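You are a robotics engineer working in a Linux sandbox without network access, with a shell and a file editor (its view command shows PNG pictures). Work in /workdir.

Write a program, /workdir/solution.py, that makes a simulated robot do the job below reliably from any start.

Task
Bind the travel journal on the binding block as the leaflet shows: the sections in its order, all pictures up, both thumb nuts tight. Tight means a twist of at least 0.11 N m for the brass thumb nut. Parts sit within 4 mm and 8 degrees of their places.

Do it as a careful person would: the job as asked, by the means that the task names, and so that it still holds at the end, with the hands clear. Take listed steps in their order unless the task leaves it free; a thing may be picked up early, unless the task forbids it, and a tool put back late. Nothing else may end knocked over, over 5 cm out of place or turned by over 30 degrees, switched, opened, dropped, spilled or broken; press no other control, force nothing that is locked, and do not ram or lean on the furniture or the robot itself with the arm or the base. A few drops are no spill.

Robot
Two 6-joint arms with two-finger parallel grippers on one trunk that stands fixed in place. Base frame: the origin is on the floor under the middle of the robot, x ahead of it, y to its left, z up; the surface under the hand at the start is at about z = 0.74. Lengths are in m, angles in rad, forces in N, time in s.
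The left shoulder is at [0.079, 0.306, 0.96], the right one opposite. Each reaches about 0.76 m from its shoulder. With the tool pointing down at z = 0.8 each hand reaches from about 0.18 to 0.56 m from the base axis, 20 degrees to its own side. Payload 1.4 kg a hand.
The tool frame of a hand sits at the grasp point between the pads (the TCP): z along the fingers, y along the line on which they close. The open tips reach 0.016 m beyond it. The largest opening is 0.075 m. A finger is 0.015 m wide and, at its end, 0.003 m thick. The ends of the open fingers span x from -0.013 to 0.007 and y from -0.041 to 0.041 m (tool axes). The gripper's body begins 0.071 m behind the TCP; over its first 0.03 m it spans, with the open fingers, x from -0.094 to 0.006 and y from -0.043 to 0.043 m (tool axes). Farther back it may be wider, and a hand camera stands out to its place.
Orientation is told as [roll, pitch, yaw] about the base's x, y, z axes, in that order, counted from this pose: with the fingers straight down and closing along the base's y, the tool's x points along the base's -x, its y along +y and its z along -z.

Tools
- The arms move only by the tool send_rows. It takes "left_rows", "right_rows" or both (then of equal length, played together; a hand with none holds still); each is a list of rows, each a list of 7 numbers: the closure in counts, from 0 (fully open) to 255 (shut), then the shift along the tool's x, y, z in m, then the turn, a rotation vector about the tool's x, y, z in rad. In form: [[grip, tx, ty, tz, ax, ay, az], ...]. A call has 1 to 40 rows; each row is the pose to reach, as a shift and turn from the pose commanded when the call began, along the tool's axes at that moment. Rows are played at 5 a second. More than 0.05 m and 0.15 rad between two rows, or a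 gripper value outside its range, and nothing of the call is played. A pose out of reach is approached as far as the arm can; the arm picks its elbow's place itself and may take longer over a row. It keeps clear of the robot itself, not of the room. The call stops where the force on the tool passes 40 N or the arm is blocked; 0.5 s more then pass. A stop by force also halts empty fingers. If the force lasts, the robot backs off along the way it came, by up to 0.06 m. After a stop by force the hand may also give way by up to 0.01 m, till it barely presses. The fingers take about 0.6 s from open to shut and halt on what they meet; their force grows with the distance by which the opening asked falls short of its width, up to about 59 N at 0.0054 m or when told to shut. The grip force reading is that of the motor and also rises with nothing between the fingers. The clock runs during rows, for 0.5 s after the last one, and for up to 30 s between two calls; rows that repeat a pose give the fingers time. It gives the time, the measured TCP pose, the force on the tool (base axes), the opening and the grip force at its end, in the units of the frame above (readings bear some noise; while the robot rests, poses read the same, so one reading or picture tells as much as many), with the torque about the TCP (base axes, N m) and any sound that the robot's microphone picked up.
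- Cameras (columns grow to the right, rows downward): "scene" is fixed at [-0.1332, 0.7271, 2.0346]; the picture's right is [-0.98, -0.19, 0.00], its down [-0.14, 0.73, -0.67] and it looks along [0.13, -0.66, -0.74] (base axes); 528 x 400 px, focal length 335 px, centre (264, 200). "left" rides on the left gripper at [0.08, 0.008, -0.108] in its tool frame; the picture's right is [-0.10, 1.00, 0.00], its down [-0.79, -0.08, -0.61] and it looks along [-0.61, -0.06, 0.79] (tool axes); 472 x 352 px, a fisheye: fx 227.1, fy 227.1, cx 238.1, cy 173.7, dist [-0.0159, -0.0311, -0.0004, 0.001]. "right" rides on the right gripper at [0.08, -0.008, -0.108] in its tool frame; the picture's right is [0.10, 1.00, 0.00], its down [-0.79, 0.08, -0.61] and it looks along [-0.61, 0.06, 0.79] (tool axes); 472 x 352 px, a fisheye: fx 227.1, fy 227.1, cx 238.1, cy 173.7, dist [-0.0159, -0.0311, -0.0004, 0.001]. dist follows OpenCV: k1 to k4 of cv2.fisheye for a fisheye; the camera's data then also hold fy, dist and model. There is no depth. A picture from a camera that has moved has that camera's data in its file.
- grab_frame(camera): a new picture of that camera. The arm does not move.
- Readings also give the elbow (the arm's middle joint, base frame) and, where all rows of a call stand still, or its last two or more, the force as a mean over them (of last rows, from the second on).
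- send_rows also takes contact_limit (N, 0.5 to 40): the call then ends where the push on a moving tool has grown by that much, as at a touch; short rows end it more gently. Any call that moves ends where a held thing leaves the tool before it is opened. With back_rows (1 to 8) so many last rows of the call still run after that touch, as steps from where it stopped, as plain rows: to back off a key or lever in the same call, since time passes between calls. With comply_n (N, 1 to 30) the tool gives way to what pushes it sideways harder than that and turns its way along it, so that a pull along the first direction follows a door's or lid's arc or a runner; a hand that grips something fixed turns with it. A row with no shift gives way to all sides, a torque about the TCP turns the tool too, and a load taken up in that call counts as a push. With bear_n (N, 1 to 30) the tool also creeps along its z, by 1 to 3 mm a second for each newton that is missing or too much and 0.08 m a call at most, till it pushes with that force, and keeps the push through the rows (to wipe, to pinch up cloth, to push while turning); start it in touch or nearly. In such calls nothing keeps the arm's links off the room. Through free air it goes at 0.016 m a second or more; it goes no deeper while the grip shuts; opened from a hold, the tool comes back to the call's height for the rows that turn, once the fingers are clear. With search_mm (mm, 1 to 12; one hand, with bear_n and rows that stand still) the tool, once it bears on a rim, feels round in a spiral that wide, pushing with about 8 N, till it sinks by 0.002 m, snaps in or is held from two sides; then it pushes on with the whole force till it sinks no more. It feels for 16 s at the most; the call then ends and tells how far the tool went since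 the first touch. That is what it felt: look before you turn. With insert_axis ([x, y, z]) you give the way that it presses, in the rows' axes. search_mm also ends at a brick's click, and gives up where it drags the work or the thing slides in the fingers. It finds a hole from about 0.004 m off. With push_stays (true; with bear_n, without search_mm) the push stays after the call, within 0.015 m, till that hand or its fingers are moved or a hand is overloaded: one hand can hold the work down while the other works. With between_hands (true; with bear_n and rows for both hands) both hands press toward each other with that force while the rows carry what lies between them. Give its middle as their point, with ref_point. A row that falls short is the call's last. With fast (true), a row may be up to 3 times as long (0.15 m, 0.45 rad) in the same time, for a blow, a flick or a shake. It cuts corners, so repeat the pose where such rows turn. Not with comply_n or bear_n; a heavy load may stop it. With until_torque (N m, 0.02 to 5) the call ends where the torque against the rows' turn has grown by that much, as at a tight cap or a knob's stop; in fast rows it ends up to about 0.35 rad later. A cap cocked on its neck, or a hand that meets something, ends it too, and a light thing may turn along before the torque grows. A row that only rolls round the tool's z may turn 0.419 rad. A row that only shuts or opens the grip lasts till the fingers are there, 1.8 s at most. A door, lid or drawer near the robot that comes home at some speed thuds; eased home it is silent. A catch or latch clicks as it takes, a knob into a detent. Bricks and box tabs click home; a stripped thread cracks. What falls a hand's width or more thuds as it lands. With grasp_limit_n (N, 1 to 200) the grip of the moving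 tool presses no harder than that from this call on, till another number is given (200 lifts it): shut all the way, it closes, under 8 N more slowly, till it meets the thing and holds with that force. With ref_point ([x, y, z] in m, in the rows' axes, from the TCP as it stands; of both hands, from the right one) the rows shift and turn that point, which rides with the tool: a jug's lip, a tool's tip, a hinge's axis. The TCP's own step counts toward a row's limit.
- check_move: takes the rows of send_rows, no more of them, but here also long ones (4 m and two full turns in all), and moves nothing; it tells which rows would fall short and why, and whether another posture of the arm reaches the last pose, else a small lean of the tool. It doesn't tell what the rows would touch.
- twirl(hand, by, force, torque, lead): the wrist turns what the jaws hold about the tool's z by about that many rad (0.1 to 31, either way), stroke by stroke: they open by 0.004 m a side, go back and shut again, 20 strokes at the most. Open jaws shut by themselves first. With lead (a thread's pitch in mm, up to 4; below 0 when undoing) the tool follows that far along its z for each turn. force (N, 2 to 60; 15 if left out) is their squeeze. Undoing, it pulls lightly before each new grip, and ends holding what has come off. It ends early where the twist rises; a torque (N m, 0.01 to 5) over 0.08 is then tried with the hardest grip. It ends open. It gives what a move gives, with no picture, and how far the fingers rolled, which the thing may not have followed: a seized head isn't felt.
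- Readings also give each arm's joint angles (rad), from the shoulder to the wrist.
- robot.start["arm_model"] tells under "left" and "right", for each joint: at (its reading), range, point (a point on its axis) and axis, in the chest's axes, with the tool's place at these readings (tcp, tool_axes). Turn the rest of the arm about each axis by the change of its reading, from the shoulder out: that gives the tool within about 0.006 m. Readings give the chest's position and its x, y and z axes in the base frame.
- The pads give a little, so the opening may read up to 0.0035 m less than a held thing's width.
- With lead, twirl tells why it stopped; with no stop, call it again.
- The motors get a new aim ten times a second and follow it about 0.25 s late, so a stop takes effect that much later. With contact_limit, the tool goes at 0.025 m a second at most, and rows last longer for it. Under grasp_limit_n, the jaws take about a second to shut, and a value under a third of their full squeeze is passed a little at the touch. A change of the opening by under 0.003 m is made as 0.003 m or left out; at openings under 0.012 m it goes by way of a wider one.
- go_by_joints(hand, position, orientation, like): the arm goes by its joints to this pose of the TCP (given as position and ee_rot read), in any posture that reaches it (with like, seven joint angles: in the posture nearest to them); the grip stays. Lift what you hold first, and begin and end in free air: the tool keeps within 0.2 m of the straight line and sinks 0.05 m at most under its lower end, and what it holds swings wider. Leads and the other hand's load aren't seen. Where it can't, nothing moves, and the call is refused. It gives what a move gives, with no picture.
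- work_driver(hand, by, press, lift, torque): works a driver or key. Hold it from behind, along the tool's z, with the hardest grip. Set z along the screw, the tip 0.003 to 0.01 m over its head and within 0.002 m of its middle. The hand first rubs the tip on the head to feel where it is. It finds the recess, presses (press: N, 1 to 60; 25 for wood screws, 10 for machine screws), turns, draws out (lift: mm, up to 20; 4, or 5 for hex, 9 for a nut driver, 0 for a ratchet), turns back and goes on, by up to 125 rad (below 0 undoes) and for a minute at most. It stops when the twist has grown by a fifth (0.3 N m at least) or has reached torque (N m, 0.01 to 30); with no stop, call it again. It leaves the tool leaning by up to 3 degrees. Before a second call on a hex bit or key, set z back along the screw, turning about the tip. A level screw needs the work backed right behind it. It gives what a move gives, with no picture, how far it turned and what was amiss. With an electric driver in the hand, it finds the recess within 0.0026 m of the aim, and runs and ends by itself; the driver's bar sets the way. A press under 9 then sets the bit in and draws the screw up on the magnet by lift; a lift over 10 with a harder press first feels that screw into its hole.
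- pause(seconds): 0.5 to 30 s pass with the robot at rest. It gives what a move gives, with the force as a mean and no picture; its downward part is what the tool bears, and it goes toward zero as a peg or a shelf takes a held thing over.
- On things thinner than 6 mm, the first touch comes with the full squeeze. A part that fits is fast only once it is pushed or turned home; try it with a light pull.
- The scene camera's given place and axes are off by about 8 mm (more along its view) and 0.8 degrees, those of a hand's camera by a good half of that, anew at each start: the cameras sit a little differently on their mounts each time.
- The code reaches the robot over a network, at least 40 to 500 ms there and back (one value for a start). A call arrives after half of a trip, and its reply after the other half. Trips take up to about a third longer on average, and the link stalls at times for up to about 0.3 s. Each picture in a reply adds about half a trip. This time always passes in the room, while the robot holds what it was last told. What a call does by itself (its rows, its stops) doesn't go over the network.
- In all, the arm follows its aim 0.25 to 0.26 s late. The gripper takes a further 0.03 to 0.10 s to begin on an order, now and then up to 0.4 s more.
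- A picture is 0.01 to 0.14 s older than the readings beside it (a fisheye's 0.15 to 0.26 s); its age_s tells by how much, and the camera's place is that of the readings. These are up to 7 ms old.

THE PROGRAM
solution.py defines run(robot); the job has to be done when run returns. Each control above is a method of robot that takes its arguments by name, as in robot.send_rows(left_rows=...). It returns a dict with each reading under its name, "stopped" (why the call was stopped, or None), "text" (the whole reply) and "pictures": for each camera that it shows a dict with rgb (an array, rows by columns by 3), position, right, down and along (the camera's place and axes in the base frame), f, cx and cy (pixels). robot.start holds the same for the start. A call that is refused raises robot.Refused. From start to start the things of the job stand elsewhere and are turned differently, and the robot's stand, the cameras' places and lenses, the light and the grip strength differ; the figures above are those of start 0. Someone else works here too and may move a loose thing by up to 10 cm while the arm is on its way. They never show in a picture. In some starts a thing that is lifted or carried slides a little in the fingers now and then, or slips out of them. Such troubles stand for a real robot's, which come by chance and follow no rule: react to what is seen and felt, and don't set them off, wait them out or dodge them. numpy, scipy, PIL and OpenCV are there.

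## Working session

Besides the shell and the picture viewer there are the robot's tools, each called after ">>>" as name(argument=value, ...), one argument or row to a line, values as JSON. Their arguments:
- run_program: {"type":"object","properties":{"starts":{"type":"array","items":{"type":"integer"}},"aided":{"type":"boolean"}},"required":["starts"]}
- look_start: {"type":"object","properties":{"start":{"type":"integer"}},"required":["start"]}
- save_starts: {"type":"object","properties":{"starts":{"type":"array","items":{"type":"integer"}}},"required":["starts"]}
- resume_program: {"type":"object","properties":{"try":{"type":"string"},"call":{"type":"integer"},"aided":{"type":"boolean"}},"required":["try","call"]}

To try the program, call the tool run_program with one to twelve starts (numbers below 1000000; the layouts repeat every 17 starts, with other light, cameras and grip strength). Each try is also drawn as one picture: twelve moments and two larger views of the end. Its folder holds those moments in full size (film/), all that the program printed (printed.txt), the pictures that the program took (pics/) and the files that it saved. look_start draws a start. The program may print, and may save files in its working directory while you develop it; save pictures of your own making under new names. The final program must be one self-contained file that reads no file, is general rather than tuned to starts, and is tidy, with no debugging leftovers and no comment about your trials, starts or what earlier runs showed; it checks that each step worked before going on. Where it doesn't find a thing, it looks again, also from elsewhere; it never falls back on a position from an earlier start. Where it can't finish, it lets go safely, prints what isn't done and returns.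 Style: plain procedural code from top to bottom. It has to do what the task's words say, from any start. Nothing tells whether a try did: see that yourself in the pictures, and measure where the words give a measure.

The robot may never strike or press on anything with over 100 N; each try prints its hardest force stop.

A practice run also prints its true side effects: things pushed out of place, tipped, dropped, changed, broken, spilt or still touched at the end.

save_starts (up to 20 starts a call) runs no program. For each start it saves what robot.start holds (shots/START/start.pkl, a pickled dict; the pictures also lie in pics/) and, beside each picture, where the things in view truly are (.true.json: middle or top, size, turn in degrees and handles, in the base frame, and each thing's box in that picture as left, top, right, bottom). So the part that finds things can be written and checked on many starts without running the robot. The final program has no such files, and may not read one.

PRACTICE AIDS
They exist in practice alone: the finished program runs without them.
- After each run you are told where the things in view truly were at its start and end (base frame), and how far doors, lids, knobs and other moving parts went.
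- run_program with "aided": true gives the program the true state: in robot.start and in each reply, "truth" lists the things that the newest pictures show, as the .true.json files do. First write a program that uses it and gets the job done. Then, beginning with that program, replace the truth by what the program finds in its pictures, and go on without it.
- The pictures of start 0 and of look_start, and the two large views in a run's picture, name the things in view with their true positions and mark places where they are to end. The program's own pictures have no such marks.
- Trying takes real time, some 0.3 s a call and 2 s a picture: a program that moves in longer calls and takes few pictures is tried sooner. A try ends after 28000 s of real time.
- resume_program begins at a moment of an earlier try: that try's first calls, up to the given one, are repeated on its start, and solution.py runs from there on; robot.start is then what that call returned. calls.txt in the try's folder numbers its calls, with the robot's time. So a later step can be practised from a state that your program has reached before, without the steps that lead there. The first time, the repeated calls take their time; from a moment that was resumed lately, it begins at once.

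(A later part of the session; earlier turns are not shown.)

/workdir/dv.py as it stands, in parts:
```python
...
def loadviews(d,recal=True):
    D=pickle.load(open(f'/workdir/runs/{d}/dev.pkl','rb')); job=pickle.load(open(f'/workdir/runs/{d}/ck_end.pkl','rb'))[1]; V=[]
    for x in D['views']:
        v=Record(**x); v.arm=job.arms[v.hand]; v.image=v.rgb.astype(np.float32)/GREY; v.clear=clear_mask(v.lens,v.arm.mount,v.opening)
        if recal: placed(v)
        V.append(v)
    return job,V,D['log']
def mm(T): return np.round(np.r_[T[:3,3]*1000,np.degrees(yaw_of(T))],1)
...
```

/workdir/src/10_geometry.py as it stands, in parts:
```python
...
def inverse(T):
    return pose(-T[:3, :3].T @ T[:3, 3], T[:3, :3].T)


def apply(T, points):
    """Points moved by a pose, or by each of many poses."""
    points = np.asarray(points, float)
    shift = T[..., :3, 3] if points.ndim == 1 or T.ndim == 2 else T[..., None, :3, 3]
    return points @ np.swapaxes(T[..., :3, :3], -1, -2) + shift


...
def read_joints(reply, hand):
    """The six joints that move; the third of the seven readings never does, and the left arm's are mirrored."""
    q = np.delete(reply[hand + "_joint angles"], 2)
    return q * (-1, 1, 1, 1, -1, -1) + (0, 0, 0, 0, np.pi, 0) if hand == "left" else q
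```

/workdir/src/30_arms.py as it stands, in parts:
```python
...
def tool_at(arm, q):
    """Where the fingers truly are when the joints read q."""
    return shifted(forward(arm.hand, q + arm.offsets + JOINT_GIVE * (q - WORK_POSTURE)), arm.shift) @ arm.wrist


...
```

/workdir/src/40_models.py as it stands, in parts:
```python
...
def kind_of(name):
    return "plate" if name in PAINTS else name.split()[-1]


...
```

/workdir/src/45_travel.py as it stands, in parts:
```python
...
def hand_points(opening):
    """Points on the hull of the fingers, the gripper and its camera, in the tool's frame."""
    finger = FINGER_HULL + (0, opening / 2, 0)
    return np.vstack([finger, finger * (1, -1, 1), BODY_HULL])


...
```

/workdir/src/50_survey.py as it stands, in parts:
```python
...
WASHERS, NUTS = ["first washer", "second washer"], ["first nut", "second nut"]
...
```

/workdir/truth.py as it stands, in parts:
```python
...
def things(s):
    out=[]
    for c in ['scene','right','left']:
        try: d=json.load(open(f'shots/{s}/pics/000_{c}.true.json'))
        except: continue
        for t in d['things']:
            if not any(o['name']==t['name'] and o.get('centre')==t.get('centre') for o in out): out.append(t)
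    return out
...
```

```bash
cd /workdir && grep -v "fit_small\|settle\|fit_outline" runs/037_start51/trace.txt | head -70 | cut -c1-170; python - <<'EOF'
from dv import *
job,V,log=loadviews('037_start51',False); last=None
for v in V:
    ts=[(np.round(np.array(t['centre'])*1e3).tolist(),t.get('tilt'),t.get('yaw')) for t in v.truth if 'washer' in t['name'] and t['centre'][1]>-0.3]
    if ts and ts!=last: print(v.n,v.tag,ts); last=ts
EOF
```

```text
 670   1592 put_washer first washer [-73.  18.   0.]
 670   1592  inspect_small first washer
 674   1604   inspect_small -> True
 674   1604  plan_move  -> R c3.5 p[0. 0. 0.] t50 r0 y2 via<374.3 -48.9 754.0 y120.0 l17.2>
 674   1604  pick first washer R c3.5 p[0. 0. 0.] t50 r0 y2 via<374.3 -48.9 754.0 y120.0 l17.2>
 676   1612   see first washer -> <446.2 -51.5 748.6 y17.3 l80.0>
 677   1616   feel_floor  -> <449.4 -49.6 747.5 y17.3 l80.0>
 681   1623   shut -> 16.0
 683   1625   see_held  -> 0.001138
 683   1625   pick -> True
 683   1625  put_down 
 686   1635   see_held  -> 0.000184
 689   1642  inspect_small first washer
 694   1655   inspect_small -> True
 694   1655  plan_move  -> L c1.8 p[0. 0. 0.] t20 r0 y-0
 694   1655  pick first washer L c1.8 p[0. 0. 0.] t20 r0 y-0
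 697   1668   see first washer -> <376.6 -50.6 746.7 y-60.1 l0.0>
 698   1671   feel_floor  -> <374.6 -46.4 750.7 y-60.1 l0.0>
 703   1679   shut -> 16.0
 705   1681   see_held  -> 0.001028
 705   1681   pick -> True
 707   1687  see_held  -> 0.0004722
 707   1687  see block 0.12 -> <525.4 -24.6 769.9 y-91.8 l0.0>
 707   1687  look_at_block  -> (,<524.6 -23.5 769.9 y-91.9 l0.0>)
 715   1699  too_high  -> -0.0004293
 715   1699  too_high  -> -0.0004293
 717   1702  see_held  -> 0
 717   1702  see block 0.12 -> <525.4 -24.7 770.8 y-91.8 l0.0>
 717   1702  look_at_block  -> (,<524.6 -23.6 770.5 y-91.9 l0.0>)
 717   1702  !! put_washer: the first washer has tipped in the fingers
 717   1702 free_hands 
 719   1706  plan_move  -> L c0.6 p[0. 0. 0.] t20 r0 y0 via<348.0 48.0 747.5 y-75.0 l0.0>
 719   1706  put_down 
 721   1713   see_held  -> 0
 725   1721 put_washer first washer [-73.  18.   0.]
 725   1721  plan_move  -> L c1.9 p[0. 0. 0.] t20 r0 y-0
 725   1721  pick first washer L c1.9 p[0. 0. 0.] t20 r0 y-0
 728   1726   see first washer -> <348.0 48.6 741.5 y-74.9 l0.0>
 729   1730   feel_floor  -> <347.4 52.0 744.5 y-74.9 l0.0>
 734   1738   shut -> 16.0
 736   1740   see_held  -> 0.003093
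 736   1740   pick -> True
 738   1747  see_held  -> 0.0004826
 738   1747  see block 0.12 -> <524.5 -24.6 769.5 y-91.9 l0.0>
 738   1747  look_at_block  -> (,<524.1 -23.7 769.7 y-91.9 l0.0>)
 746   1759  too_high  -> -0.005759
 747   1761  too_high  -> -0.005248
 749   1764  see_held  -> 0
 749   1764  see block 0.12 -> <523.6 -24.6 769.5 y-91.9 l0.0>
 749   1764  look_at_block  -> (,<523.8 -23.8 769.7 y-92.0 l0.0>)
 749   1764  !! put_washer: the first washer has tipped in the fingers
 749   1764 free_hands 
 751   1768  plan_move  -> L c0.6 p[0. 0. 0.] t20 r-0 y0 via<348.0 48.0 747.5 y-75.0 l0.0>
 751   1768  put_down 
 753   1775   see_held  -> 0
 757   1783 put_washer first washer [-73.  18.   0.]
 757   1783  plan_move  -> None
 757   1783  plan_move  -> L c2.8 p[0. 0. 0.] t10 r0 y105 via<348.0 48.0 747.5 y-75.0 l0.0>
 757   1783  pick first washer L c2.8 p[0. 0. 0.] t10 r0 y105 via<348.0 48.0 747.5 y-75.0 l0.0>
 760   1792   see first washer -> None
 760   1792   pick -> False
 760   1792  inspect_small first washer
 764   1807   inspect_small -> True
 764   1807  plan_move  -> None
 764   1807  plan_move  -> L c2.8 p[0. 0. 0.] t10 r0 y-0 via<324.0 36.0 747.5 y30.0 l0.0>
 764   1807  pick first washer L c2.8 p[0. 0. 0.] t10 r0 y-0 via<324.0 36.0 747.5 y30.0 l0.0>
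 766   1812   see first washer -> <348.9 42.9 742.5 y-11.7 l0.0>
 767   1815   feel_floor  -> <346.8 43.6 745.0 y-11.7 l0.0>
 770   1821   shut -> 17.0
 772   1823   see_held  -> 0.0001535
672 look_at:first washer [([448.0, -51.0, 748.0], 90, -60.0)]
683 pick:first washer [([448.0, -50.0, 766.0], 90, -60.0)]
686 put_down:first washer [([375.0, -49.0, 768.0], 173, -130.0)]
705 pick:first washer [([376.0, -49.0, 765.0], 179, -127.0)]
707 look_at_block:first washer [([544.0, 47.0, 844.0], 179, -97.0)]
717 look_at_block:first washer [([544.0, 47.0, 847.0], 171, -97.0)]
721 put_down:first washer [([347.0, 45.0, 761.0], 171, -142.0)]
728 pick:first washer [([348.0, 46.0, 742.0], 180, -142.0)]
736 pick:first washer [([348.0, 46.0, 761.0], 180, -142.0)]
738 look_at_block:first washer [([551.0, 42.0, 850.0], 179, -97.0)]
749 look_at_block:first washer [([547.0, 45.0, 847.0], 133, -104.0)]
753 put_down:first washer [([348.0, 45.0, 763.0], 133, -149.0)]
760 pick:first washer [([348.0, 44.0, 742.0], 180, -143.0)]
772 pick:first washer [([348.0, 45.0, 762.0], 180, -142.0)]
774 put_down:first washer [([324.0, 38.0, 757.0], 180, -101.0)]
788 pick:first washer [([325.0, 39.0, 763.0], 180, -100.0)]
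790 put_down:first washer [([325.0, 38.0, 760.0], 180, -100.0)]
795 pick:first washer [([324.0, 39.0, 742.0], 180, -100.0)]
801 pick:first washer [([323.0, 40.0, 761.0], 180, -100.0)]
803 put_down:first washer [([325.0, 39.0, 759.0], 180, -100.0)]
814 pick:first washer [([325.0, 39.0, 763.0], 180, -100.0)]
816 put_down:first washer [([325.0, 39.0, 758.0], 180, -100.0)]
826 pick:first washer [([324.0, 40.0, 761.0], 180, -100.0)]
828 put_down:first washer [([325.0, 38.0, 760.0], 180, -100.0)]
834 pick:first washer [([325.0, 38.0, 742.0], 180, -100.0)]
839 pick:first washer [([325.0, 39.0, 762.0], 180, -99.0)]
841 put_down:first washer [([323.0, 37.0, 759.0], 180, -99.0)]
846 pick:first washer [([324.0, 39.0, 742.0], 180, -99.0)]
854 pick:first washer [([323.0, 39.0, 761.0], 180, -99.0)]
856 put_down:first washer [([326.0, 38.0, 760.0], 180, -99.0)]
870 pick:first washer [([323.0, 41.0, 761.0], 180, -98.0)]
872 put_down:first washer [([326.0, 38.0, 761.0], 180, -98.0)]
877 pick:first washer [([324.0, 38.0, 742.0], 180, -99.0)]
882 pick:first washer [([323.0, 40.0, 761.0], 180, -98.0)]
884 put_down:first washer [([326.0, 37.0, 760.0], 180, -98.0)]
895 pick:first washer [([323.0, 40.0, 761.0], 180, -97.0)]
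897 put_down:first washer [([325.0, 39.0, 759.0], 180, -97.0)]
902 pick:first washer [([325.0, 39.0, 742.0], 180, -97.0)]
909 pick:first washer [([324.0, 40.0, 762.0], 180, -96.0)]
911 put_down:first washer [([325.0, 39.0, 759.0], 180, -96.0)]
924 pick:first washer [([323.0, 41.0, 761.0], 180, -96.0)]
926 put_down:first washer [([326.0, 38.0, 760.0], 180, -96.0)]
937 pick:first washer [([322.0, 41.0, 761.0], 180, -95.0)]
939 put_down:first washer [([325.0, 39.0, 759.0], 180, -95.0)]
945 pick:first washer [([325.0, 39.0, 742.0], 180, -95.0)]
951 pick:first washer [([324.0, 40.0, 762.0], 180, -95.0)]
953 put_down:first washer [([325.0, 39.0, 759.0], 180, -95.0)]
963 pick:first washer [([325.0, 39.0, 762.0], 179, -94.0)]
965 put_down:first washer [([324.0, 39.0, 761.0], 180, -94.0)]
971 pick:first washer [([324.0, 39.0, 742.0], 180, -94.0)]
976 pick:first washer [([324.0, 39.0, 761.0], 180, -94.0)]
978 put_down:first washer [([324.0, 37.0, 760.0], 180, -94.0)]
983 pick:first washer [([323.0, 39.0, 742.0], 180, -94.0)]
991 pick:first washer [([323.0, 39.0, 762.0], 179, -93.0)]
993 put_down:first washer [([325.0, 39.0, 758.0], 180, -93.0)]
999 pick:first washer [([325.0, 39.0, 742.0], 180, -93.0)]
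1006 pick:first washer [([325.0, 40.0, 762.0], 180, -92.0)]
1008 put_down:first washer [([326.0, 39.0, 759.0], 180, -92.0)]
1021 pick:first washer [([325.0, 40.0, 762.0], 180, -91.0)]
1023 put_down:first washer [([326.0, 39.0, 760.0], 180, -91.0)]
1029 pick:first washer [([325.0, 39.0, 742.0], 180, -91.0)]
1034 pick:first washer [([324.0, 41.0, 761.0], 180, -88.0)]
1036 put_down:first washer [([323.0, 38.0, 758.0], 180, -82.0)]
1046 pick:first washer [([324.0, 39.0, 762.0], 180, -82.0)]
1048 put_down:first washer [([326.0, 40.0, 759.0], 180, -82.0)]
1059 pick:first washer [([323.0, 41.0, 761.0], 180, -83.0)]
1061 put_down:first washer [([325.0, 39.0, 758.0], 180, -82.0)]
1071 pick:first washer [([324.0, 40.0, 761.0], 180, -82.0)]
1073 put_down:first washer [([323.0, 37.0, 761.0], 180, -83.0)]
1081 pick:first washer [([324.0, 38.0, 742.0], 180, -82.0)]
1086 pick:first washer [([323.0, 39.0, 762.0], 180, -83.0)]
1088 put_down:first washer [([326.0, 39.0, 760.0], 180, -82.0)]
1100 pick:first washer [([325.0, 40.0, 762.0], 180, -82.0)]
1102 put_down:first washer [([324.0, 37.0, 760.0], 180, -83.0)]
1113 pick:first washer [([323.0, 42.0, 760.0], 180, -83.0)]
1115 put_down:first washer [([325.0, 39.0, 758.0], 180, -83.0)]
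1120 pick:first washer [([324.0, 40.0, 742.0], 180, -83.0)]
1125 pick:first washer [([324.0, 41.0, 762.0], 180, -83.0)]
1127 put_down:first washer [([325.0, 40.0, 758.0], 180, -83.0)]
1138 pick:first washer [([325.0, 41.0, 761.0], 180, -83.0)]
1140 put_down:first washer [([323.0, 37.0, 760.0], 180, -83.0)]
1150 pick:first washer [([324.0, 40.0, 761.0], 180, -83.0)]
1152 put_down:first washer [([325.0, 37.0, 760.0], 180, -83.0)]
1158 pick:first washer [([324.0, 38.0, 742.0], 180, -83.0)]
1166 pick:first washer [([323.0, 39.0, 761.0], 179, -82.0)]
1168 put_down:first washer [([324.0, 38.0, 760.0], 180, -82.0)]
1173 pick:first washer [([324.0, 39.0, 742.0], 180, -82.0)]
1179 pick:first washer [([323.0, 40.0, 762.0], 180, -83.0)]
1181 put_down:first washer [([325.0, 38.0, 759.0], 180, -83.0)]
1187 pick:first washer [([325.0, 38.0, 742.0], 180, -83.0)]
1195 pick:first washer [([324.0, 40.0, 761.0], 180, -83.0)]
1197 put_down:first washer [([324.0, 39.0, 758.0], 180, -83.0)]
1202 pick:first washer [([324.0, 39.0, 742.0], 180, -83.0)]
1210 pick:first washer [([322.0, 42.0, 761.0], 180, -83.0)]
1212 put_down:first washer [([324.0, 37.0, 760.0], 180, -83.0)]
1218 pick:first washer [([324.0, 39.0, 742.0], 180, -82.0)]
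1223 pick:first washer [([323.0, 40.0, 762.0], 180, -82.0)]
1225 put_down:first washer [([325.0, 39.0, 759.0], 180, -83.0)]
1235 pick:first washer [([322.0, 42.0, 762.0], 180, -83.0)]
1237 put_down:first washer [([325.0, 39.0, 759.0], 180, -83.0)]
1245 pick:first washer [([325.0, 39.0, 742.0], 180, -83.0)]
1251 pick:first washer [([324.0, 40.0, 760.0], 180, -83.0)]
1253 put_down:first washer [([323.0, 36.0, 760.0], 180, -83.0)]
1263 pick:first washer [([323.0, 39.0, 761.0], 180, -83.0)]
1265 put_down:first washer [([324.0, 38.0, 759.0], 180, -83.0)]
1271 pick:first washer [([325.0, 40.0, 742.0], 180, -83.0)]
1278 pick:first washer [([323.0, 42.0, 761.0], 179, -83.0)]
1280 put_down:first washer [([323.0, 37.0, 759.0], 180, -83.0)]
1285 pick:first washer [([325.0, 39.0, 742.0], 180, -83.0)]
1290 pick:first washer [([323.0, 41.0, 761.0], 179, -83.0)]
1292 put_down:first washer [([326.0, 38.0, 759.0], 180, -83.0)]
1298 pick:first washer [([326.0, 39.0, 742.0], 180, -83.0)]
1306 pick:first washer [([325.0, 39.0, 761.0], 180, -83.0)]
1308 put_down:first washer [([326.0, 38.0, 760.0], 180, -83.0)]
1318 pick:first washer [([324.0, 40.0, 761.0], 180, -83.0)]
1320 put_down:first washer [([326.0, 38.0, 760.0], 180, -83.0)]
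1326 pick:first washer [([325.0, 40.0, 742.0], 180, -83.0)]
1331 pick:first washer [([325.0, 41.0, 762.0], 180, -83.0)]
1333 put_down:first washer [([324.0, 37.0, 759.0], 180, -83.0)]
1338 pick:first washer [([325.0, 38.0, 742.0], 180, -83.0)]
1346 pick:first washer [([323.0, 41.0, 762.0], 180, -83.0)]
1348 put_down:first washer [([325.0, 39.0, 760.0], 180, -83.0)]
1359 pick:first washer [([325.0, 40.0, 761.0], 180, -83.0)]
1361 put_down:first washer [([324.0, 37.0, 760.0], 180, -83.0)]
1366 pick:first washer [([324.0, 39.0, 742.0], 180, -83.0)]
1371 pick:first washer [([325.0, 38.0, 762.0], 180, -83.0)]
1373 put_down:first washer [([326.0, 37.0, 760.0], 180, -82.0)]
1387 pick:first washer [([325.0, 38.0, 761.0], 180, -82.0)]
1389 put_down:first washer [([325.0, 38.0, 760.0], 180, -82.0)]
1402 pick:first washer [([322.0, 42.0, 761.0], 179, -83.0)]
1404 put_down:first washer [([325.0, 38.0, 759.0], 180, -83.0)]
```

```bash
cd /workdir && sed -n 130,235p src/55_grasps.py; python - <<'EOF'
from dv import *
job,V,log=loadviews('037_start51',False)
for v in V:
    if v.n<=772 and v.held:
        ts=[np.array(t['centre'])*1e3 for t in v.truth if 'washer' in t['name'] and t['centre'][1]>-0.3]
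        print(v.n,v.tag[:14],'held',mm(tool_at(v.arm,v.q)@v.held[1])[:3],'true',ts[0],'block',mm(v.things['block']))
EOF
```

```text
        k, i, j = np.unravel_index(index, costs.shape)
        if i not in fitting:
            fitting[i] = T is None or hand_fits(first_boxes, T @ holds[i], grasps[i].gap)
        tests += fitting[i]
        if fitting[i] and hand_fits(boxes, goals[j].T @ holds[i], grasps[i].gap):
            return Record(arm=arms[k], grasp=grasps[i], goal=goals[j], cost=costs[k, i, j])
        if tests > 3000:
            break
    return None


def cost_of(plan):
    return plan.cost if plan else np.inf


def goal_at(T, cost=0.0, slant_cost=0.0, floor=None):
    """A pose to bring a thing to; floor is the height of what it is put down on, if it is a stop on the way."""
    return Record(T=T, cost=cost, slant_cost=slant_cost, floor=floor)


def outline_points(name):
    return np.vstack([border(low[0], high[0], low[1], high[1], 0.008) + (0, 0, z)
                      for low, high in boxes_of(name) for z in np.linspace(low[2], high[2], 2 + int((high[2] - low[2]) / 0.01))])


def off_centre(point):
    """How far a point is from where both arms reach best."""
    return np.hypot(point[0] - 0.35, point[1])


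def places_at(name, T, points, costs):
    """Goals at which a small part is put down on these points. One that lies may be stood down leaning, or laid anew."""
    leans, goals = [(0, 0)], []
    if is_lying(T):
        leans = [(lean + flip, 3 * abs(lean)) for lean in (0, -0.15, 0.15, -0.3, 0.3) for flip in ((0,) if name == "bar" else (0, np.pi))]
        leans += [(side * lean_of(LYING_BAR if name == "bar" else LYING_RING), 2) for side in (1, -1)]
    for (lean, extra), yaw in product(leans, np.arange(24) * np.pi / 12):
        stance = pose(R=turn((0, 0, yaw)) @ turn((0, lean, 0)))
        foot = np.r_[BAR_CENTRE * (name == "bar") * stance[:2, 2], apply(stance, corners_of(name))[:, 2].min() - 0.005]
        goals += [goal_at(shifted(stance, point - foot), cost + extra, name == "bar" and not is_lying(T), point[2])
                  for point, cost in zip(points, costs)]
    return goals


def spare_places(job, name, T):
    """Goals where a thing can be put down to be taken anew; those between the arms come first."""
    boxes = obstacles(job, [name], rests=False)
    empty = [rest for rest in job.rests.values() if clearance(boxes, apply(rest, patch(-0.085, 0.085, -0.028, 0.028, 0.014) + 0.002 * UP)).min() > 0.005]
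    if name in PAINTS:
        return [goal_at(rest @ flat_pose(0, 0, thickness(name) + 0.001, yaw), floor=REST_Z) for rest in empty for yaw in (0, np.pi)]
    size = 0.05 if name == "bar" else 0.03
    room = cv2.distanceTransform(np.pad(job.bare > 0, 1).astype(np.uint8), cv2.DIST_L2, 5)[1:-1, 1:-1] * TABLE_CELL
    points = TABLE_POINTS[::4, ::4][(room > size)[::4, ::4]]
    points = list(points[clearance(obstacles(job, [name]), points) > size]) + [rest[:3, 3] + (TRAY_Z - REST_Z) * UP for rest in empty]
    chosen = []
    for point in sorted(points, key=off_centre)[:600]:
        if point[0] > 0.24 and len(chosen) < 14 and all(np.linalg.norm(point - other) > 0.05 for other in chosen):
            chosen.append(point)
    return places_at(name, T, chosen, [off_centre(point) for point in chosen])


def upright(T):
    """The pose that a thing takes when it is stood down from this one."""
    return levelled(T @ pose(R=turn((0, np.pi * (T[2, 2] < 0), 0))), T[2, 3])


def add_onward_costs(job, name, stops, goals, rise, most):
    """Adds to each stop, all standing or all lying, what it will cost to go on from there to one of the goals."""
    if not stops:
        return
    starts = np.array([stop.T @ flat_pose(0, 0, 0, np.pi * (stop.T[2, 0] > 0)) if is_lying(stop.T) else upright(stop.T) for stop in stops])
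    places, index = np.unique(np.round(starts[:, :2].reshape(-1, 8), 2), axis=0, return_index=True, return_inverse=True)[1:]
    grasps, onward = grasps_for(name, starts[0]), np.full(len(places), most)
    holds = np.array([g.T for g in grasps])
    for arm in job.arms.values():
        ends = [g.cost for g in grasps] + arrival_costs(arm, grasps, goals, rise).min(1)
        best = np.argsort(ends)[:60]
        onward = np.minimum(onward, (ends[best] + strain(arm, starts[places, None] @ holds[best], 0.015)).min(1))
    for stop, cost in zip(stops, onward[index.ravel()]):
        stop.cost += 1.3 + cost


def stops_for(job, name, stops, goals, rise):
    """The places to stop at, each with what it will cost to go on from there; what lies has to be stood down first."""
    standing, lying = ([stop for stop in stops if is_lying(stop.T) == lies] for lies in (False, True))
    add_onward_costs(job, name, standing, goals, rise, 7.0)
    add_onward_costs(job, name, lying, standing + [goal for goal in goals if goal.floor], 0.015, 20.0)
    return stops


# ---------------------------------------------------------------- sliding far things nearer

FINGER_ROOM = 0.018


def borne(job, T):
    """Whether a plate's middle is well over the rails of the rests."""
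    offsets = [v for u, v, _ in (apply(inverse(rest), T[:3, 3]) for rest in job.rests.values()) if abs(u) < 0.025 and abs(v) < 0.1]
    return bool(offsets) and min(offsets) < 0.02 and max(offsets) > -0.02


def pushed(T, contact, direction, length):
    """Where a plate gets to when a point of it is pushed along, as friction spread over it makes it turn."""
    for _ in range(int(round(length / 0.0025))):
        lever = T[:3, :3] @ contact
        spin = UP * np.cross(lever, 0.0025 * direction)[2] / (0.052 ** 2 + lever @ lever)
683 pick:first was held [448.9 -50.3 765.7] true [448. -50. 766.] block [522.7 -23.1 770.  -92.1]
686 put_down:first held [373.8 -50.8 767.6] true [375. -49. 768.] block [522.7 -23.1 770.  -92.1]
705 pick:first was held [373.7 -47.  770. ] true [376. -49. 765.] block [522.7 -23.1 770.  -92.1]
707 look_at_block: held [542.8  48.8 846.5] true [544.  47. 844.] block [522.7 -23.1 770.  -92.1]
717 look_at_block: held [543.4  48.9 849.2] true [544.  47. 847.] block [522.6 -23.2 770.  -92.1]
721 put_down:first held [346.6  46.8 761.9] true [347.  45. 761.] block [522.6 -23.3 770.  -92.1]
736 pick:first was held [347.3  50.7 764.1] true [348.  46. 761.] block [522.6 -23.3 770.  -92.1]
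738 look_at_block: held [550.1  43.8 852.5] true [551.  42. 850.] block [522.6 -23.3 770.  -92.1]
749 look_at_block: held [543.9  47.4 846.4] true [547.  45. 847.] block [522.5 -23.4 770.  -92.1]
753 put_down:first held [347.2  48.5 762.6] true [348.  45. 763.] block [522.4 -23.5 770.  -92.1]
772 pick:first was held [346.9  43.8 765.3] true [348.  45. 762.] block [522.4 -23.5 770.  -92.1]
```

```bash
cd /workdir && sed -n 60,297p src/30_arms.py
```

```text
    near = (poses[..., 0, 3] < 0.35) & (room > -0.1)
    room[near] = np.minimum(room[near], 20 * body_room(arm, q[near], gap))
    return q, room


def friction(hand, q):
    """How far each joint sags past its command, and how far it trails it."""
    wrist = chain(hand, q)[2][4]
    out = np.hypot(wrist[0] - SHOULDER_X, wrist[1] - SIDE[hand] * SHOULDER_Y) - 0.4
    return (1e-3 * np.array([0, 3 + 12 * out, 2.5, 0, 0, 0]),
            1e-3 * np.array([5.8, 22.5 + 62 * out, 12.5, 9, 10, 8.5]))


def take_up_play(arm, q):
    arm.play = np.clip(arm.play - (q - arm.q), -GEAR_PLAY, GEAR_PLAY)
    arm.q = q


def take_readings(job, reply):
    for hand, arm in job.arms.items():
        take_up_play(arm, read_joints(reply, hand))
        arm.joints, arm.opening, arm.twist = reply[hand + "_joint angles"], reply[hand + "_opening"], reply[hand + "_ft_torque"][2]


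def resting_command(arm):
    """The commanded pose under which the joints stay where they are."""
    return forward(arm.hand, np.clip(arm.q - friction(arm.hand, arm.q)[0], JOINT_LOW - 0.03, JOINT_HIGH + 0.03))


def pin_command(job, arm):
    """Commands the pose that the arm has, so that the commanded pose is known again: a stop resets it, and it drifts."""
    T = resting_command(arm)
    angles = Rotation.from_matrix(T[:3, :3] @ TOOL_DOWN).as_euler("xyz")
    try:
        reply = job.robot.go_by_joints(hand=arm.hand, position=T[:3, 3].tolist(), orientation=angles.tolist(), like=list(arm.joints))
    except job.robot.Refused:
        return
    take_readings(job, reply)
    arm.command, arm.sense, arm.calls = T, np.zeros(6), 0


def send(job, arm, commands, **options):
    """Plays commanded poses, one a row. Returns why the robot stopped, or None."""
    poses = [arm.command]
    for T in commands:
        step = difference(T, poses[-1])
        count = int(max(np.linalg.norm(step[:3]) / 0.048, np.linalg.norm(step[3:]) / 0.145)) + 1
        poses += [between(poses[-1], T, k / count) for k in range(1, count + 1)]
    grip = float(np.clip(255 * (1 - arm.gap / FULL_OPENING), 0, 255))
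    poses = poses[1:]
    while poses:
        rows = []
        for T in poses[:40]:
            relative = inverse(arm.command) @ T
            rows.append([grip] + relative[:3, 3].tolist() + turn_of(relative[:3, :3]).tolist())
            if np.linalg.norm(rows[-1][4:]) > 2.8:
                break
        reply = job.robot.send_rows(**{arm.hand + "_rows": rows}, **options)
        arm.command, poses, arm.calls = poses[len(rows) - 1], poses[len(rows):], arm.calls + 1
        take_readings(job, reply)
        if reply["stopped"] or "out of reach" in reply["text"]:
            arm.berth += 0.003 * ("robot's body" in reply["text"])
            for each in job.arms.values():
                each.command = resting_command(each)
                pin_command(job, each)
            return reply["stopped"] or "a pose was out of reach"
    return None


def command_for(arm, motors):
    return forward(arm.hand, np.clip(motors, JOINT_LOW - (0, 0, 0.1, 0.04, 0.04, 0.035), JOINT_HIGH + 0.035))


def follow(job, arm, path, rest=2, **options):
    """Leads the arm along joint angles, commanding each joint ahead by its friction."""
    level, sense = arm.q + arm.play, np.zeros(6)
    levels, senses = [level], [sense]
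    for q in path:
        moving = np.abs(q - level) > 0.002
        sense = np.where(moving, np.sign(q - level), sense)
        level = np.where(moving | (sense * (q - level) > 0), q, level)
        levels.append(level)
        senses.append(sense)
    commands = []
    for level, sense, coming in zip(levels, senses, senses[1:] + senses[-1:]):
        sag, band = friction(arm.hand, level)
        lead = np.where(coming != sense, 0.7 * coming, sense)
        motor = level + np.where(lead == 0, -arm.play, lead * (band + GEAR_PLAY))
        commands.append(command_for(arm, motor - sag))
    for level in levels[1:len(levels) // 2]:
        take_up_play(arm, level)
    arm.sense = senses[-1]
    stopped = send(job, arm, commands + commands[-1:] * rest, **options)
    if stopped:
        raise RuntimeError("the %s arm was stopped: %s" % (arm.hand, stopped))


def eased(length, limit):
    """Shares of a way, one a row, that start and end gently; length and limit are in the same unit."""
    count = int(np.ceil(length / limit))
    steps = np.minimum(np.minimum(np.arange(1, count + 3), np.arange(count + 2, 0, -1)) ** 1.5 / 5, 1)
    return np.cumsum(steps) / steps.sum()


def straight_path(arm, start, goal, speed):
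    step = difference(goal, start)
    length = max(np.linalg.norm(step[:3]), 0.2 * np.linalg.norm(step[3:]), 1e-6)
    return [joints_at(arm, between(start, goal, share)) for share in eased(length, speed / 5)]


def move(job, arm, *goals, speed=0.05, rest=2):
    """Moves the fingers in straight lines through the poses."""
    path, start = [], tool_of(arm)
    for goal in goals:
        path += straight_path(arm, start, goal, speed)
        start = goal
    if min(joint_room(q) for q in path) < min(-0.06, joint_room(arm.q) - 0.03):
        raise RuntimeError("a pose is out of the %s arm's reach" % arm.hand)
    follow(job, arm, path, rest)


def sunk(arm, q, point, height):
    """The joint angles at which the shoulder alone has brought a point of the tool to this height."""
    for _ in range(3):
        at = apply(tool_at(arm, q), point)
        q = q + np.eye(6)[1] * (at[2] - height) / (bearing(arm, at)[1] - 0.02)
    return q


def correction(q, slopes, error, movers):
    """A small step of the joints that takes an error away; those that are of little use are left alone."""
    give = movers * np.array([0.005, 0.012, 0.008, 0.02, 0.02, 0.03]) ** 2
    for _ in range(3):
        step = give * (slopes.T @ np.linalg.solve(slopes * give @ slopes.T + np.eye(6), error))
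        stuck = np.where(step > 0, q + step > JOINT_HIGH + 0.02, q + step < JOINT_LOW - 0.02)
        give = np.where(stuck | (np.linalg.norm(slopes * step, axis=0) < 0.35), 0, give)
    return np.where(give > 0, step, 0)


def settle(job, arm, goal, point=(0, 0, 0.012), within=(0.0007, 0.001, 0.02, 0.012), tries=5, ahead=False):
    """Corrects what friction left: within holds the level, height, tilt and turn errors allowed at a point of the tool.

    The wrist does it if it can, as it moves more finely. With ahead, the goal is to be met when the shoulder sinks.
    """
    allowed = np.array(within)[[0, 0, 1, 2, 2, 3]]
    goal = goal @ pose(point)

    def miss(q):
        return difference(goal, tool_at(arm, sunk(arm, q, point, goal[2, 3]) if ahead else q) @ pose(point)) / allowed

    for attempt in range(tries + 1):
        q = arm.q + arm.play
        error = miss(q)
        worst = max(np.hypot(*error[:2]), np.abs(error[2:]).max())
        if attempt == tries or worst < 1:
            return worst
        slopes = np.array([(error - miss(q + 1e-4 * e)) / 1e-4 for e in np.eye(6)]).T
        step = correction(q, slopes, error, np.array([0, not ahead, 0, 1, 1, 1]))
        if np.abs(error - slopes @ step).max() > 0.8:
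            step = correction(q, slopes, error, np.array([1, not ahead, 1, 1, 1, 1]))
        sag, band = friction(arm.hand, q)
        sense = np.sign(step)
        fresh = q + step - sag + sense * (band + GEAR_PLAY)
        further = np.clip(joints_for(arm.hand, arm.command) + 0.9 * step, fresh - 0.008, fresh + 0.008)
        motors = np.where(sense == 0, arm.q - sag, np.where(sense == arm.sense, further, fresh))
        arm.sense = sense
        stopped = send(job, arm, [command_for(arm, motors)] * 3)
        if stopped:
            raise RuntimeError("the %s arm was stopped: %s" % (arm.hand, stopped))


def set_grip(job, arm, gap, force=None, rows=2):
    """Opens or shuts the fingers to a gap while the joints stay where they are."""
    arm.gap, arm.sense = gap, np.zeros(6)
    send(job, arm, [resting_command(arm)] * rows, **({"grasp_limit_n": force} if force else {}))


def look(job, arm):
    picture = job.robot.grab_frame(camera=arm.hand)["pictures"][arm.hand]
    return placed(Record(arm=arm, q=arm.q + arm.play, lens=arm.lens, image=balanced(picture["rgb"] / GREY, arm.gains),
                         clear=clear_mask(arm.lens, arm.mount, arm.opening)))


def placed(view):
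    """Sets the view's camera pose by what is now known of the arm."""
    view.T = tool_at(view.arm, view.q) @ view.arm.mount
    return view


# ---------------------------------------------------------------- learning where the hands truly are

# Per arm: six joint offsets, the fingers' error in the work posture, and a shift and turn of the hand.
ERROR_SPREAD = np.array([0.012, 0.018, 0.018, 0.06, 0.04, 0.06, 0.003, 0.003, 0.008] + [0.0012] * 3 + [0.006] * 3)
POSE_NOISE = np.diag([0.0007] * 3 + [0.004] * 3) ** 2


def set_errors(arm, errors):
    arm.offsets = errors[:6]
    arm.shift = errors[6:9] + (forward(arm.hand, WORK_POSTURE) - forward(arm.hand, WORK_POSTURE + arm.offsets))[:3, 3]
    arm.wrist = pose(errors[9:12], turn(errors[12:]))


def note_sighting(job, view, fit, place):
    """Keeps a sighting of a thing that lies level; place is shared by all sightings of it at that spot."""
    weight = fit.info @ np.linalg.inv(3 * np.eye(6) + POSE_NOISE @ fit.info)
    job.sightings.append(Record(arm=view.arm, q=view.q, seen=inverse(view.T @ inverse(view.arm.mount)) @ fit.T,
                                weight=(weight + weight.T) / 2, place=place))


def calibrate(job, rounds=2):
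    """Finds the arms' errors and the things' places that agree best with all sightings."""
    places = list({id(s.place): s.place for s in job.sightings}.values())
    column = {id(place): 30 + 3 * k for k, place in enumerate(places)}
    home = {hand: jacobian(hand, WORK_POSTURE)[:3] for hand in HANDS}
    prior = np.r_[np.tile(ERROR_SPREAD ** -2.0, 2), np.ones(3 * len(places))]
    for _ in range(rounds):
        normal, slope = np.diag(prior), -prior * np.r_[job.errors, np.zeros(3 * len(places))]
        for s in job.sightings:
            _, axes, points = chain(s.arm.hand, s.q + s.arm.offsets)
            tool = tool_at(s.arm, s.q)
            thing, R = tool @ s.seen, tool[:3, :3]
            slopes = np.zeros((6, 18))
            slopes[:, :6] = np.vstack([np.cross(axes, thing[:3, 3] - s.arm.shift - points).T - home[s.arm.hand], np.transpose(axes)])
            slopes[:3, 6:9], slopes[:3, 9:12] = np.eye(3), R
            slopes[:, 12:15] = np.vstack([np.cross(R.T, thing[:3, 3] - tool[:3, 3]).T, R])
            slopes[[0, 1, 5], [15, 16, 17]] = -1
            error = difference(s.place.T, thing)
            weight = s.weight / (1 + error @ s.weight @ error / 25)
            at = np.r_[15 * HANDS.index(s.arm.hand) + np.arange(15), column[id(s.place)] + np.arange(3)]
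            normal[np.ix_(at, at)] += slopes.T @ weight @ slopes
            slope[at] += slopes.T @ weight @ error
        step = np.linalg.solve(normal, slope)
        job.errors = job.errors + step[:30]
        for k, hand in enumerate(HANDS):
            set_errors(job.arms[hand], job.errors[15 * k:15 * k + 15])
        for place in places:
            x, y, yaw = step[column[id(place)]:][:3]
            place.T = nudged(place.T, np.array([x, y, 0, 0, 0, yaw]))
```

```bash
cd /workdir && cat t45.py; python t45.py 037_start51 left 727 736 | cut -c1-200
```

```text
# t45.py RUN hand a b : measured joints, commanded joints, pad
from dv import *
run,hand,a,b=sys.argv[1],sys.argv[2],int(sys.argv[3]),int(sys.argv[4])
n,job=pickle.load(open(f'runs/{run}/ck_end.pkl','rb')); arm=job.arms[hand]
D=pickle.load(open(f'runs/{run}/dev.pkl','rb')); cmd=None
for n,name,k,r in D['log']:
    if n==0: continue
    if name=='go_by_joints' and k['hand']==hand: cmd=pose(k['position'],Rotation.from_euler('xyz',k['orientation']).as_matrix()@TOOL_DOWN)
    if name=='send_rows' and hand+'_rows' in k:
        row=k[hand+'_rows'][-1]; cmd=cmd@pose(row[1:4],turn(row[4:]))
        if a<=n<=b:
            q=read_joints(r,hand); qc=joints_for(hand,cmd)
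            extra=[l for l in r['text'].splitlines() if 'row' in l]
            print(n,len(k[hand+'_rows']),'pad',np.round(apply(tool_at(arm,q),PAD_POINT)*1e3,1),'q',np.round(q*1e3).astype(int),'cmd-q',np.round((qc-q)*1e3).astype(int),np.round(r[hand+'_contact_force']).astype(int),'%.1f'%(r[hand+'_opening']*1e3),extra[0][:80] if extra else '')Traceback (most recent call last):
  File "/workdir/t45.py", line 10, in <module>
    row=k[hand+'_rows'][-1]; cmd=cmd@pose(row[1:4],turn(row[4:]))
                                 ~~~^~~~~~~~~~~~~~~~~~~~~~~~~~~~~
ValueError: matmul: Input operand 0 does not have enough dimensions (has 0, gufunc core with signature (n?,k),(k,m?)->(n?,m?) requires 1)
```

```bash
cd /workdir && cat > t66.py <<'EOF'
import glob,re,sys
for f in sorted(glob.glob('runs/%s_start*/trace.txt'%sys.argv[1])):
    L=open(f).read().splitlines(); out=[]
    for i,l in enumerate(L):
        if 'feel_floor' in l and '->' in l:
            p=[x for x in L[max(i-8,0):i] if ' pick ' in x and '->' not in x][-1].split(); s=[x for x in L[i-3:i] if ' see ' in x][-1]
            z=float(l.split('<')[1].split()[2]); z0=float(s.split('<')[1].split()[2]) if '<' in s else 0
            if abs(z-z0)>1e-6: out.append(f"{p[4][0]}{p[5]}{[x for x in p if re.match('t-?[0-9]',x)][0]}:{z0:.1f}>{z:.1f}")
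    print(f[5:16],' '.join(out[:14]))
EOF
python t66.py '03[3-7]'; grep -n "FINGER_HULL\|TIP_DEPTH" src/*.py | head; sed -n '/^def hand_points/,/^$/p' src/*.py
```

```text
033_start12 
033_start13 wLt10:742.3>744.4 wLt10:742.2>744.1 nRt37:744.8>745.0 nRt37:745.7>745.5 nLt0:747.0>747.9 nRt0:746.5>743.2 nLt0:747.3>747.6
033_start15 wLt20:746.1>748.3 wLt10:745.7>748.8 nLt-10:747.5>749.2 nRt0:746.8>745.8 nLt0:751.2>752.5
033_start4/ 
033_start5/ nRt-20:747.2>747.9 nRt0:747.3>748.4
033_start7/ wLt20:743.5>747.4 wLt20:743.7>747.8 wLt20:742.8>747.4 wLt10:743.4>747.0 nRt0:746.8>745.2 nLt0:747.5>750.2 nRt0:747.2>745.8 nLt0:747.3>749.8
033_start8/ wLt10:743.1>746.0 wLt10:743.0>746.2 nRt37:745.2>745.0 nLt0:747.7>749.0 nRt37:745.5>744.8 nLt0:747.5>749.9
033_start9/ 
034_start0/ 
034_start11 
034_start12 
034_start14 
034_start3/ 
034_start4/ 
034_start6/ 
034_start9/ 
035_start51 wLt20:742.4>744.9 wLt20:0.0>747.4
035_start52 nRt-10:747.2>747.7 nRt35:747.1>746.9 nLt-5:751.4>753.0 nLt45:747.0>746.9 nLt0:751.1>750.4
035_start53 wLt20:746.6>747.0 wLt10:746.7>747.5 nRt0:746.4>746.1 nLt-10:751.0>750.7 nRt43:744.0>744.7 nRt48:743.8>745.2 nLt0:0.0>750.9
035_start54 wLt10:742.9>745.1 wLt10:742.8>745.6 nRt10:746.4>745.9 nLt0:747.6>748.7 nRt0:754.3>753.5 nLt0:747.4>748.4
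035_start55 wLt10:746.3>749.1 wLt10:742.2>745.0 nLt-10:747.3>749.8 nRt0:747.0>745.8 nLt-10:751.5>754.0
035_start57 nLt10:747.6>751.2 nRt-20:746.9>748.3
035_start61 wLt10:746.8>748.3 wLt10:746.7>748.2 nRt43:746.2>745.2 nLt0:751.5>751.8 nRt30:745.8>744.9 nRt30:745.6>745.0 nRt43:745.4>744.9 nLt0:751.5>751.6
035_start62 wRt0:752.2>748.3 wLt10:811.6>813.0 nRt0:747.0>746.9 nRt37:744.9>741.7 nRt0:747.2>747.5
035_start65 nRt-10:746.7>747.7 nRt-10:747.0>748.9
035_start67 wLt10:746.5>750.1 wLt10:747.0>751.2 nLt-10:747.0>750.4 nRt0:746.0>741.7 nLt0:751.8>754.1
036_start51 
037_start51 wRt50:748.6>747.5 wLt20:746.7>750.7 wLt20:741.5>744.5 wLt10:742.5>745.0 wLt10:742.5>745.4 wLt10:742.8>745.4 wLt10:742.8>745.6 wLt10:742.9>745.4 wLt10:742.5>745.5 wLt10:742.7>745.4 wLt10:742.8>745.0 wLt10:742.6>745.3 wLt10:743.0>745.1 wLt10:742.8>745.6
src/20_camera.py:64:TIP_DEPTH = 0.016
src/45_travel.py:14:FINGER_HULL = along_lines(np.vstack([FINGER_OUTLINE, FINGER_ROOT, FINGER_OUTLINE[:1], FINGER_OUTLINE[-1:], FINGER_HEEL]), 0.007)
src/45_travel.py:23:    finger = FINGER_HULL + (0, opening / 2, 0)
src/55_grasps.py:14:        tips = [apply(T, [(0.005, y, TIP_DEPTH), (-0.0058, y, TIP_DEPTH)])[:, 2].min() for y in (width / 2, -width / 2)]
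src/55_grasps.py:62:            fingers = hand_points(g.gap)[:2 * len(FINGER_HULL)]
src/55_grasps.py:66:            if apply(inverse(g.T), point)[2] < TIP_DEPTH - 0.002 and not (on_posts and at_base):
def hand_points(opening):
    """Points on the hull of the fingers, the gripper and its camera, in the tool's frame."""
    finger = FINGER_HULL + (0, opening / 2, 0)
    return np.vstack([finger, finger * (1, -1, 1), BODY_HULL])
```

```bash
cd /workdir && cat > t67.py <<'EOF'
from dv import *
for d in sorted(glob.glob('runs/%s_start*/dev.pkl'%sys.argv[1])):
    d=d.split('/')[1]; job,V,log=loadviews(d,False); out=[]; seen=set()
    for v in V:
        if v.held and v.held[0] in NUTS+WASHERS and v.truth:
            key=(v.held[0],v.hand,v.tag[:4])
            if key in seen or v.tag[:4] not in('pick','look','feel'): continue
            seen.add(key); P=(v.T@inverse(v.mount)@v.held[1])[:3,3]
            C=np.array([t['centre'] for t in v.truth if kind_of(v.held[0]) in t['name']]+[(0,0,0)]); e=min(P-C,key=np.linalg.norm)
            out.append(f"{'|' if v.tag[:4]=='pick' else ''}{kind_of(v.held[0])[0]+v.hand[0].upper() if v.tag[:4]=='pick' else v.tag[0]}{e[2]*1e3:+.1f}")
    print(d[4:],' '.join(out)); del V,log
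EOF
python t67.py 035; python - <<'EOF'
from dv import *
job,V,log=loadviews('037_start51',False); arm=job.arms['left']
for n,name,k,r in log:
    if n in (727,729,730,731,732,733,734,767,768,769) and name=='send_rows':
        q=read_joints(r,'left'); print(n,len(k['left_rows']),np.round(q*1e3).astype(int),'tips %.1f'%(1e3*apply(tool_at(arm,q),hand_points(.031))[:,2].min()),np.round(r['left_contact_force']), np.round(np.array(k['left_rows'][-1][1:4])*1e3,1))
print(hand_points(.031)[:12]*1e3)
EOF
```

```text
start51 |wR+0.2 |wL+2.4
start52 |wR+0.8 l+2.6 |wR+0.3 l+2.4 |nR+1.5 f+1.7 l+3.5 |nR-0.7 |nL+2.6 f+0.4 l+1.4
start53 |wR+1.2 |wL+0.7 l+1.4 |wR-1.2 |wL+2.0 l+3.6 |nR+0.4 |nL+1.1 f+0.8 l+1.8 |nR+1.7 |nL+1.3 f+0.7 l+1.2
start54 |wR+1.2 |wL+4.3 l+2.2 |wR-0.8 |wL+4.1 l+2.1 |nR-0.0 |nL+2.0 f-0.9 l+0.4 |nR+0.7 |nL+3.2 f+0.7 l+0.7
start55 |wR-0.4 |wL+5.7 l+1.5 |wR+1.8 |wL+3.4 l+1.4 |nL+4.5 f+0.9 l+0.8 |nR-0.1 |nL+3.3 f+0.5 l+1.1
start57 |wR+0.8 l+0.8 |wR+0.7 l+1.7 |nL+6.5 f+2.6 l+2.0 |nR+1.7 f-0.7 l+3.0
start61 |wR+1.3 |wL+3.6 l+2.6 |wR+1.7 |wL+3.7 l+1.9 |nR-0.4 |nL+1.8 f-0.8 l-0.6 |nR+1.4 |nL+1.6 f-0.6 l+0.3
start62 |wR+0.3 l+2.4 |wR-8.5 l-6.4 |wL+3.4 l+2.7 |nR+0.3 f+1.2 l+1.5 |nR-3.6 f+2.8 l+0.6
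start65 |wR+0.4 l+2.5 |wR+0.5 l+1.5 |nR+2.2 f+1.9 l+2.7 |nR+3.4 f+1.8 l+2.2
start67 |wR+0.6 |wL+4.3 l+2.1 |wR+1.4 |wL+5.4 l+2.0 |nL+5.0 f-0.7 l+0.4 |nR-3.6 |nL+4.0 f+0.0 l+0.5
727 20 [-674  579 1963  356 1768  557] tips 755.0 [0. 0. 2.] [11.5 -4.2 22.7]
729 12 [-668  614 1976  307 1768  559] tips 740.7 [-2.  1.  8.] [ 9.4  5.7 19.4]
730 11 [-661  604 1991  298 1768  567] tips 741.5 [ 1. -0.  3.] [ 1.   0.5 -8.4]
731 3 [-663  606 1991  298 1770  565] tips 740.8 [-1.  1.  4.] [-6.4 -0.8  0.4]
732 3 [-665  606 1991  300 1770  565] tips 740.7 [-2.  2.  3.] [-0.9 -1.   0.6]
733 3 [-663  606 1991  300 1772  565] tips 740.7 [-2.  2.  4.] [-1.1 -0.8  0.6]
734 7 [-663  604 1991  302 1777  565] tips 741.3 [-0.  1.  1.] [-1.1  3.2 -8.9]
767 12 [-691  721 1765  543 1486 -531] tips 741.4 [-1.  1.  7.] [ 0.   1.  20.8]
768 11 [-698  709 1782  529 1479 -529] tips 742.5 [-0.  0.  1.] [ 2.5 -2.1 -7.5]
769 3 [-696  710 1782  531 1482 -531] tips 742.1 [0. 1. 4.] [-1.1 -2.4 -0.1]
[[  6.3   33.1  -37.9 ]
 [  6.16  30.55 -31.52]
 [  6.03  28.   -25.15]
 [  5.89  25.45 -18.77]
 [  5.75  22.9  -12.4 ]
 [  5.75  22.9  -12.4 ]
 [  5.68  21.93  -6.74]
 [  5.61  20.96  -1.08]
 [  5.54  19.99   4.58]
 [  5.47  19.02  10.24]
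 [  5.4   18.05  15.9 ]
 [  5.4   18.05  15.9 ]]
```

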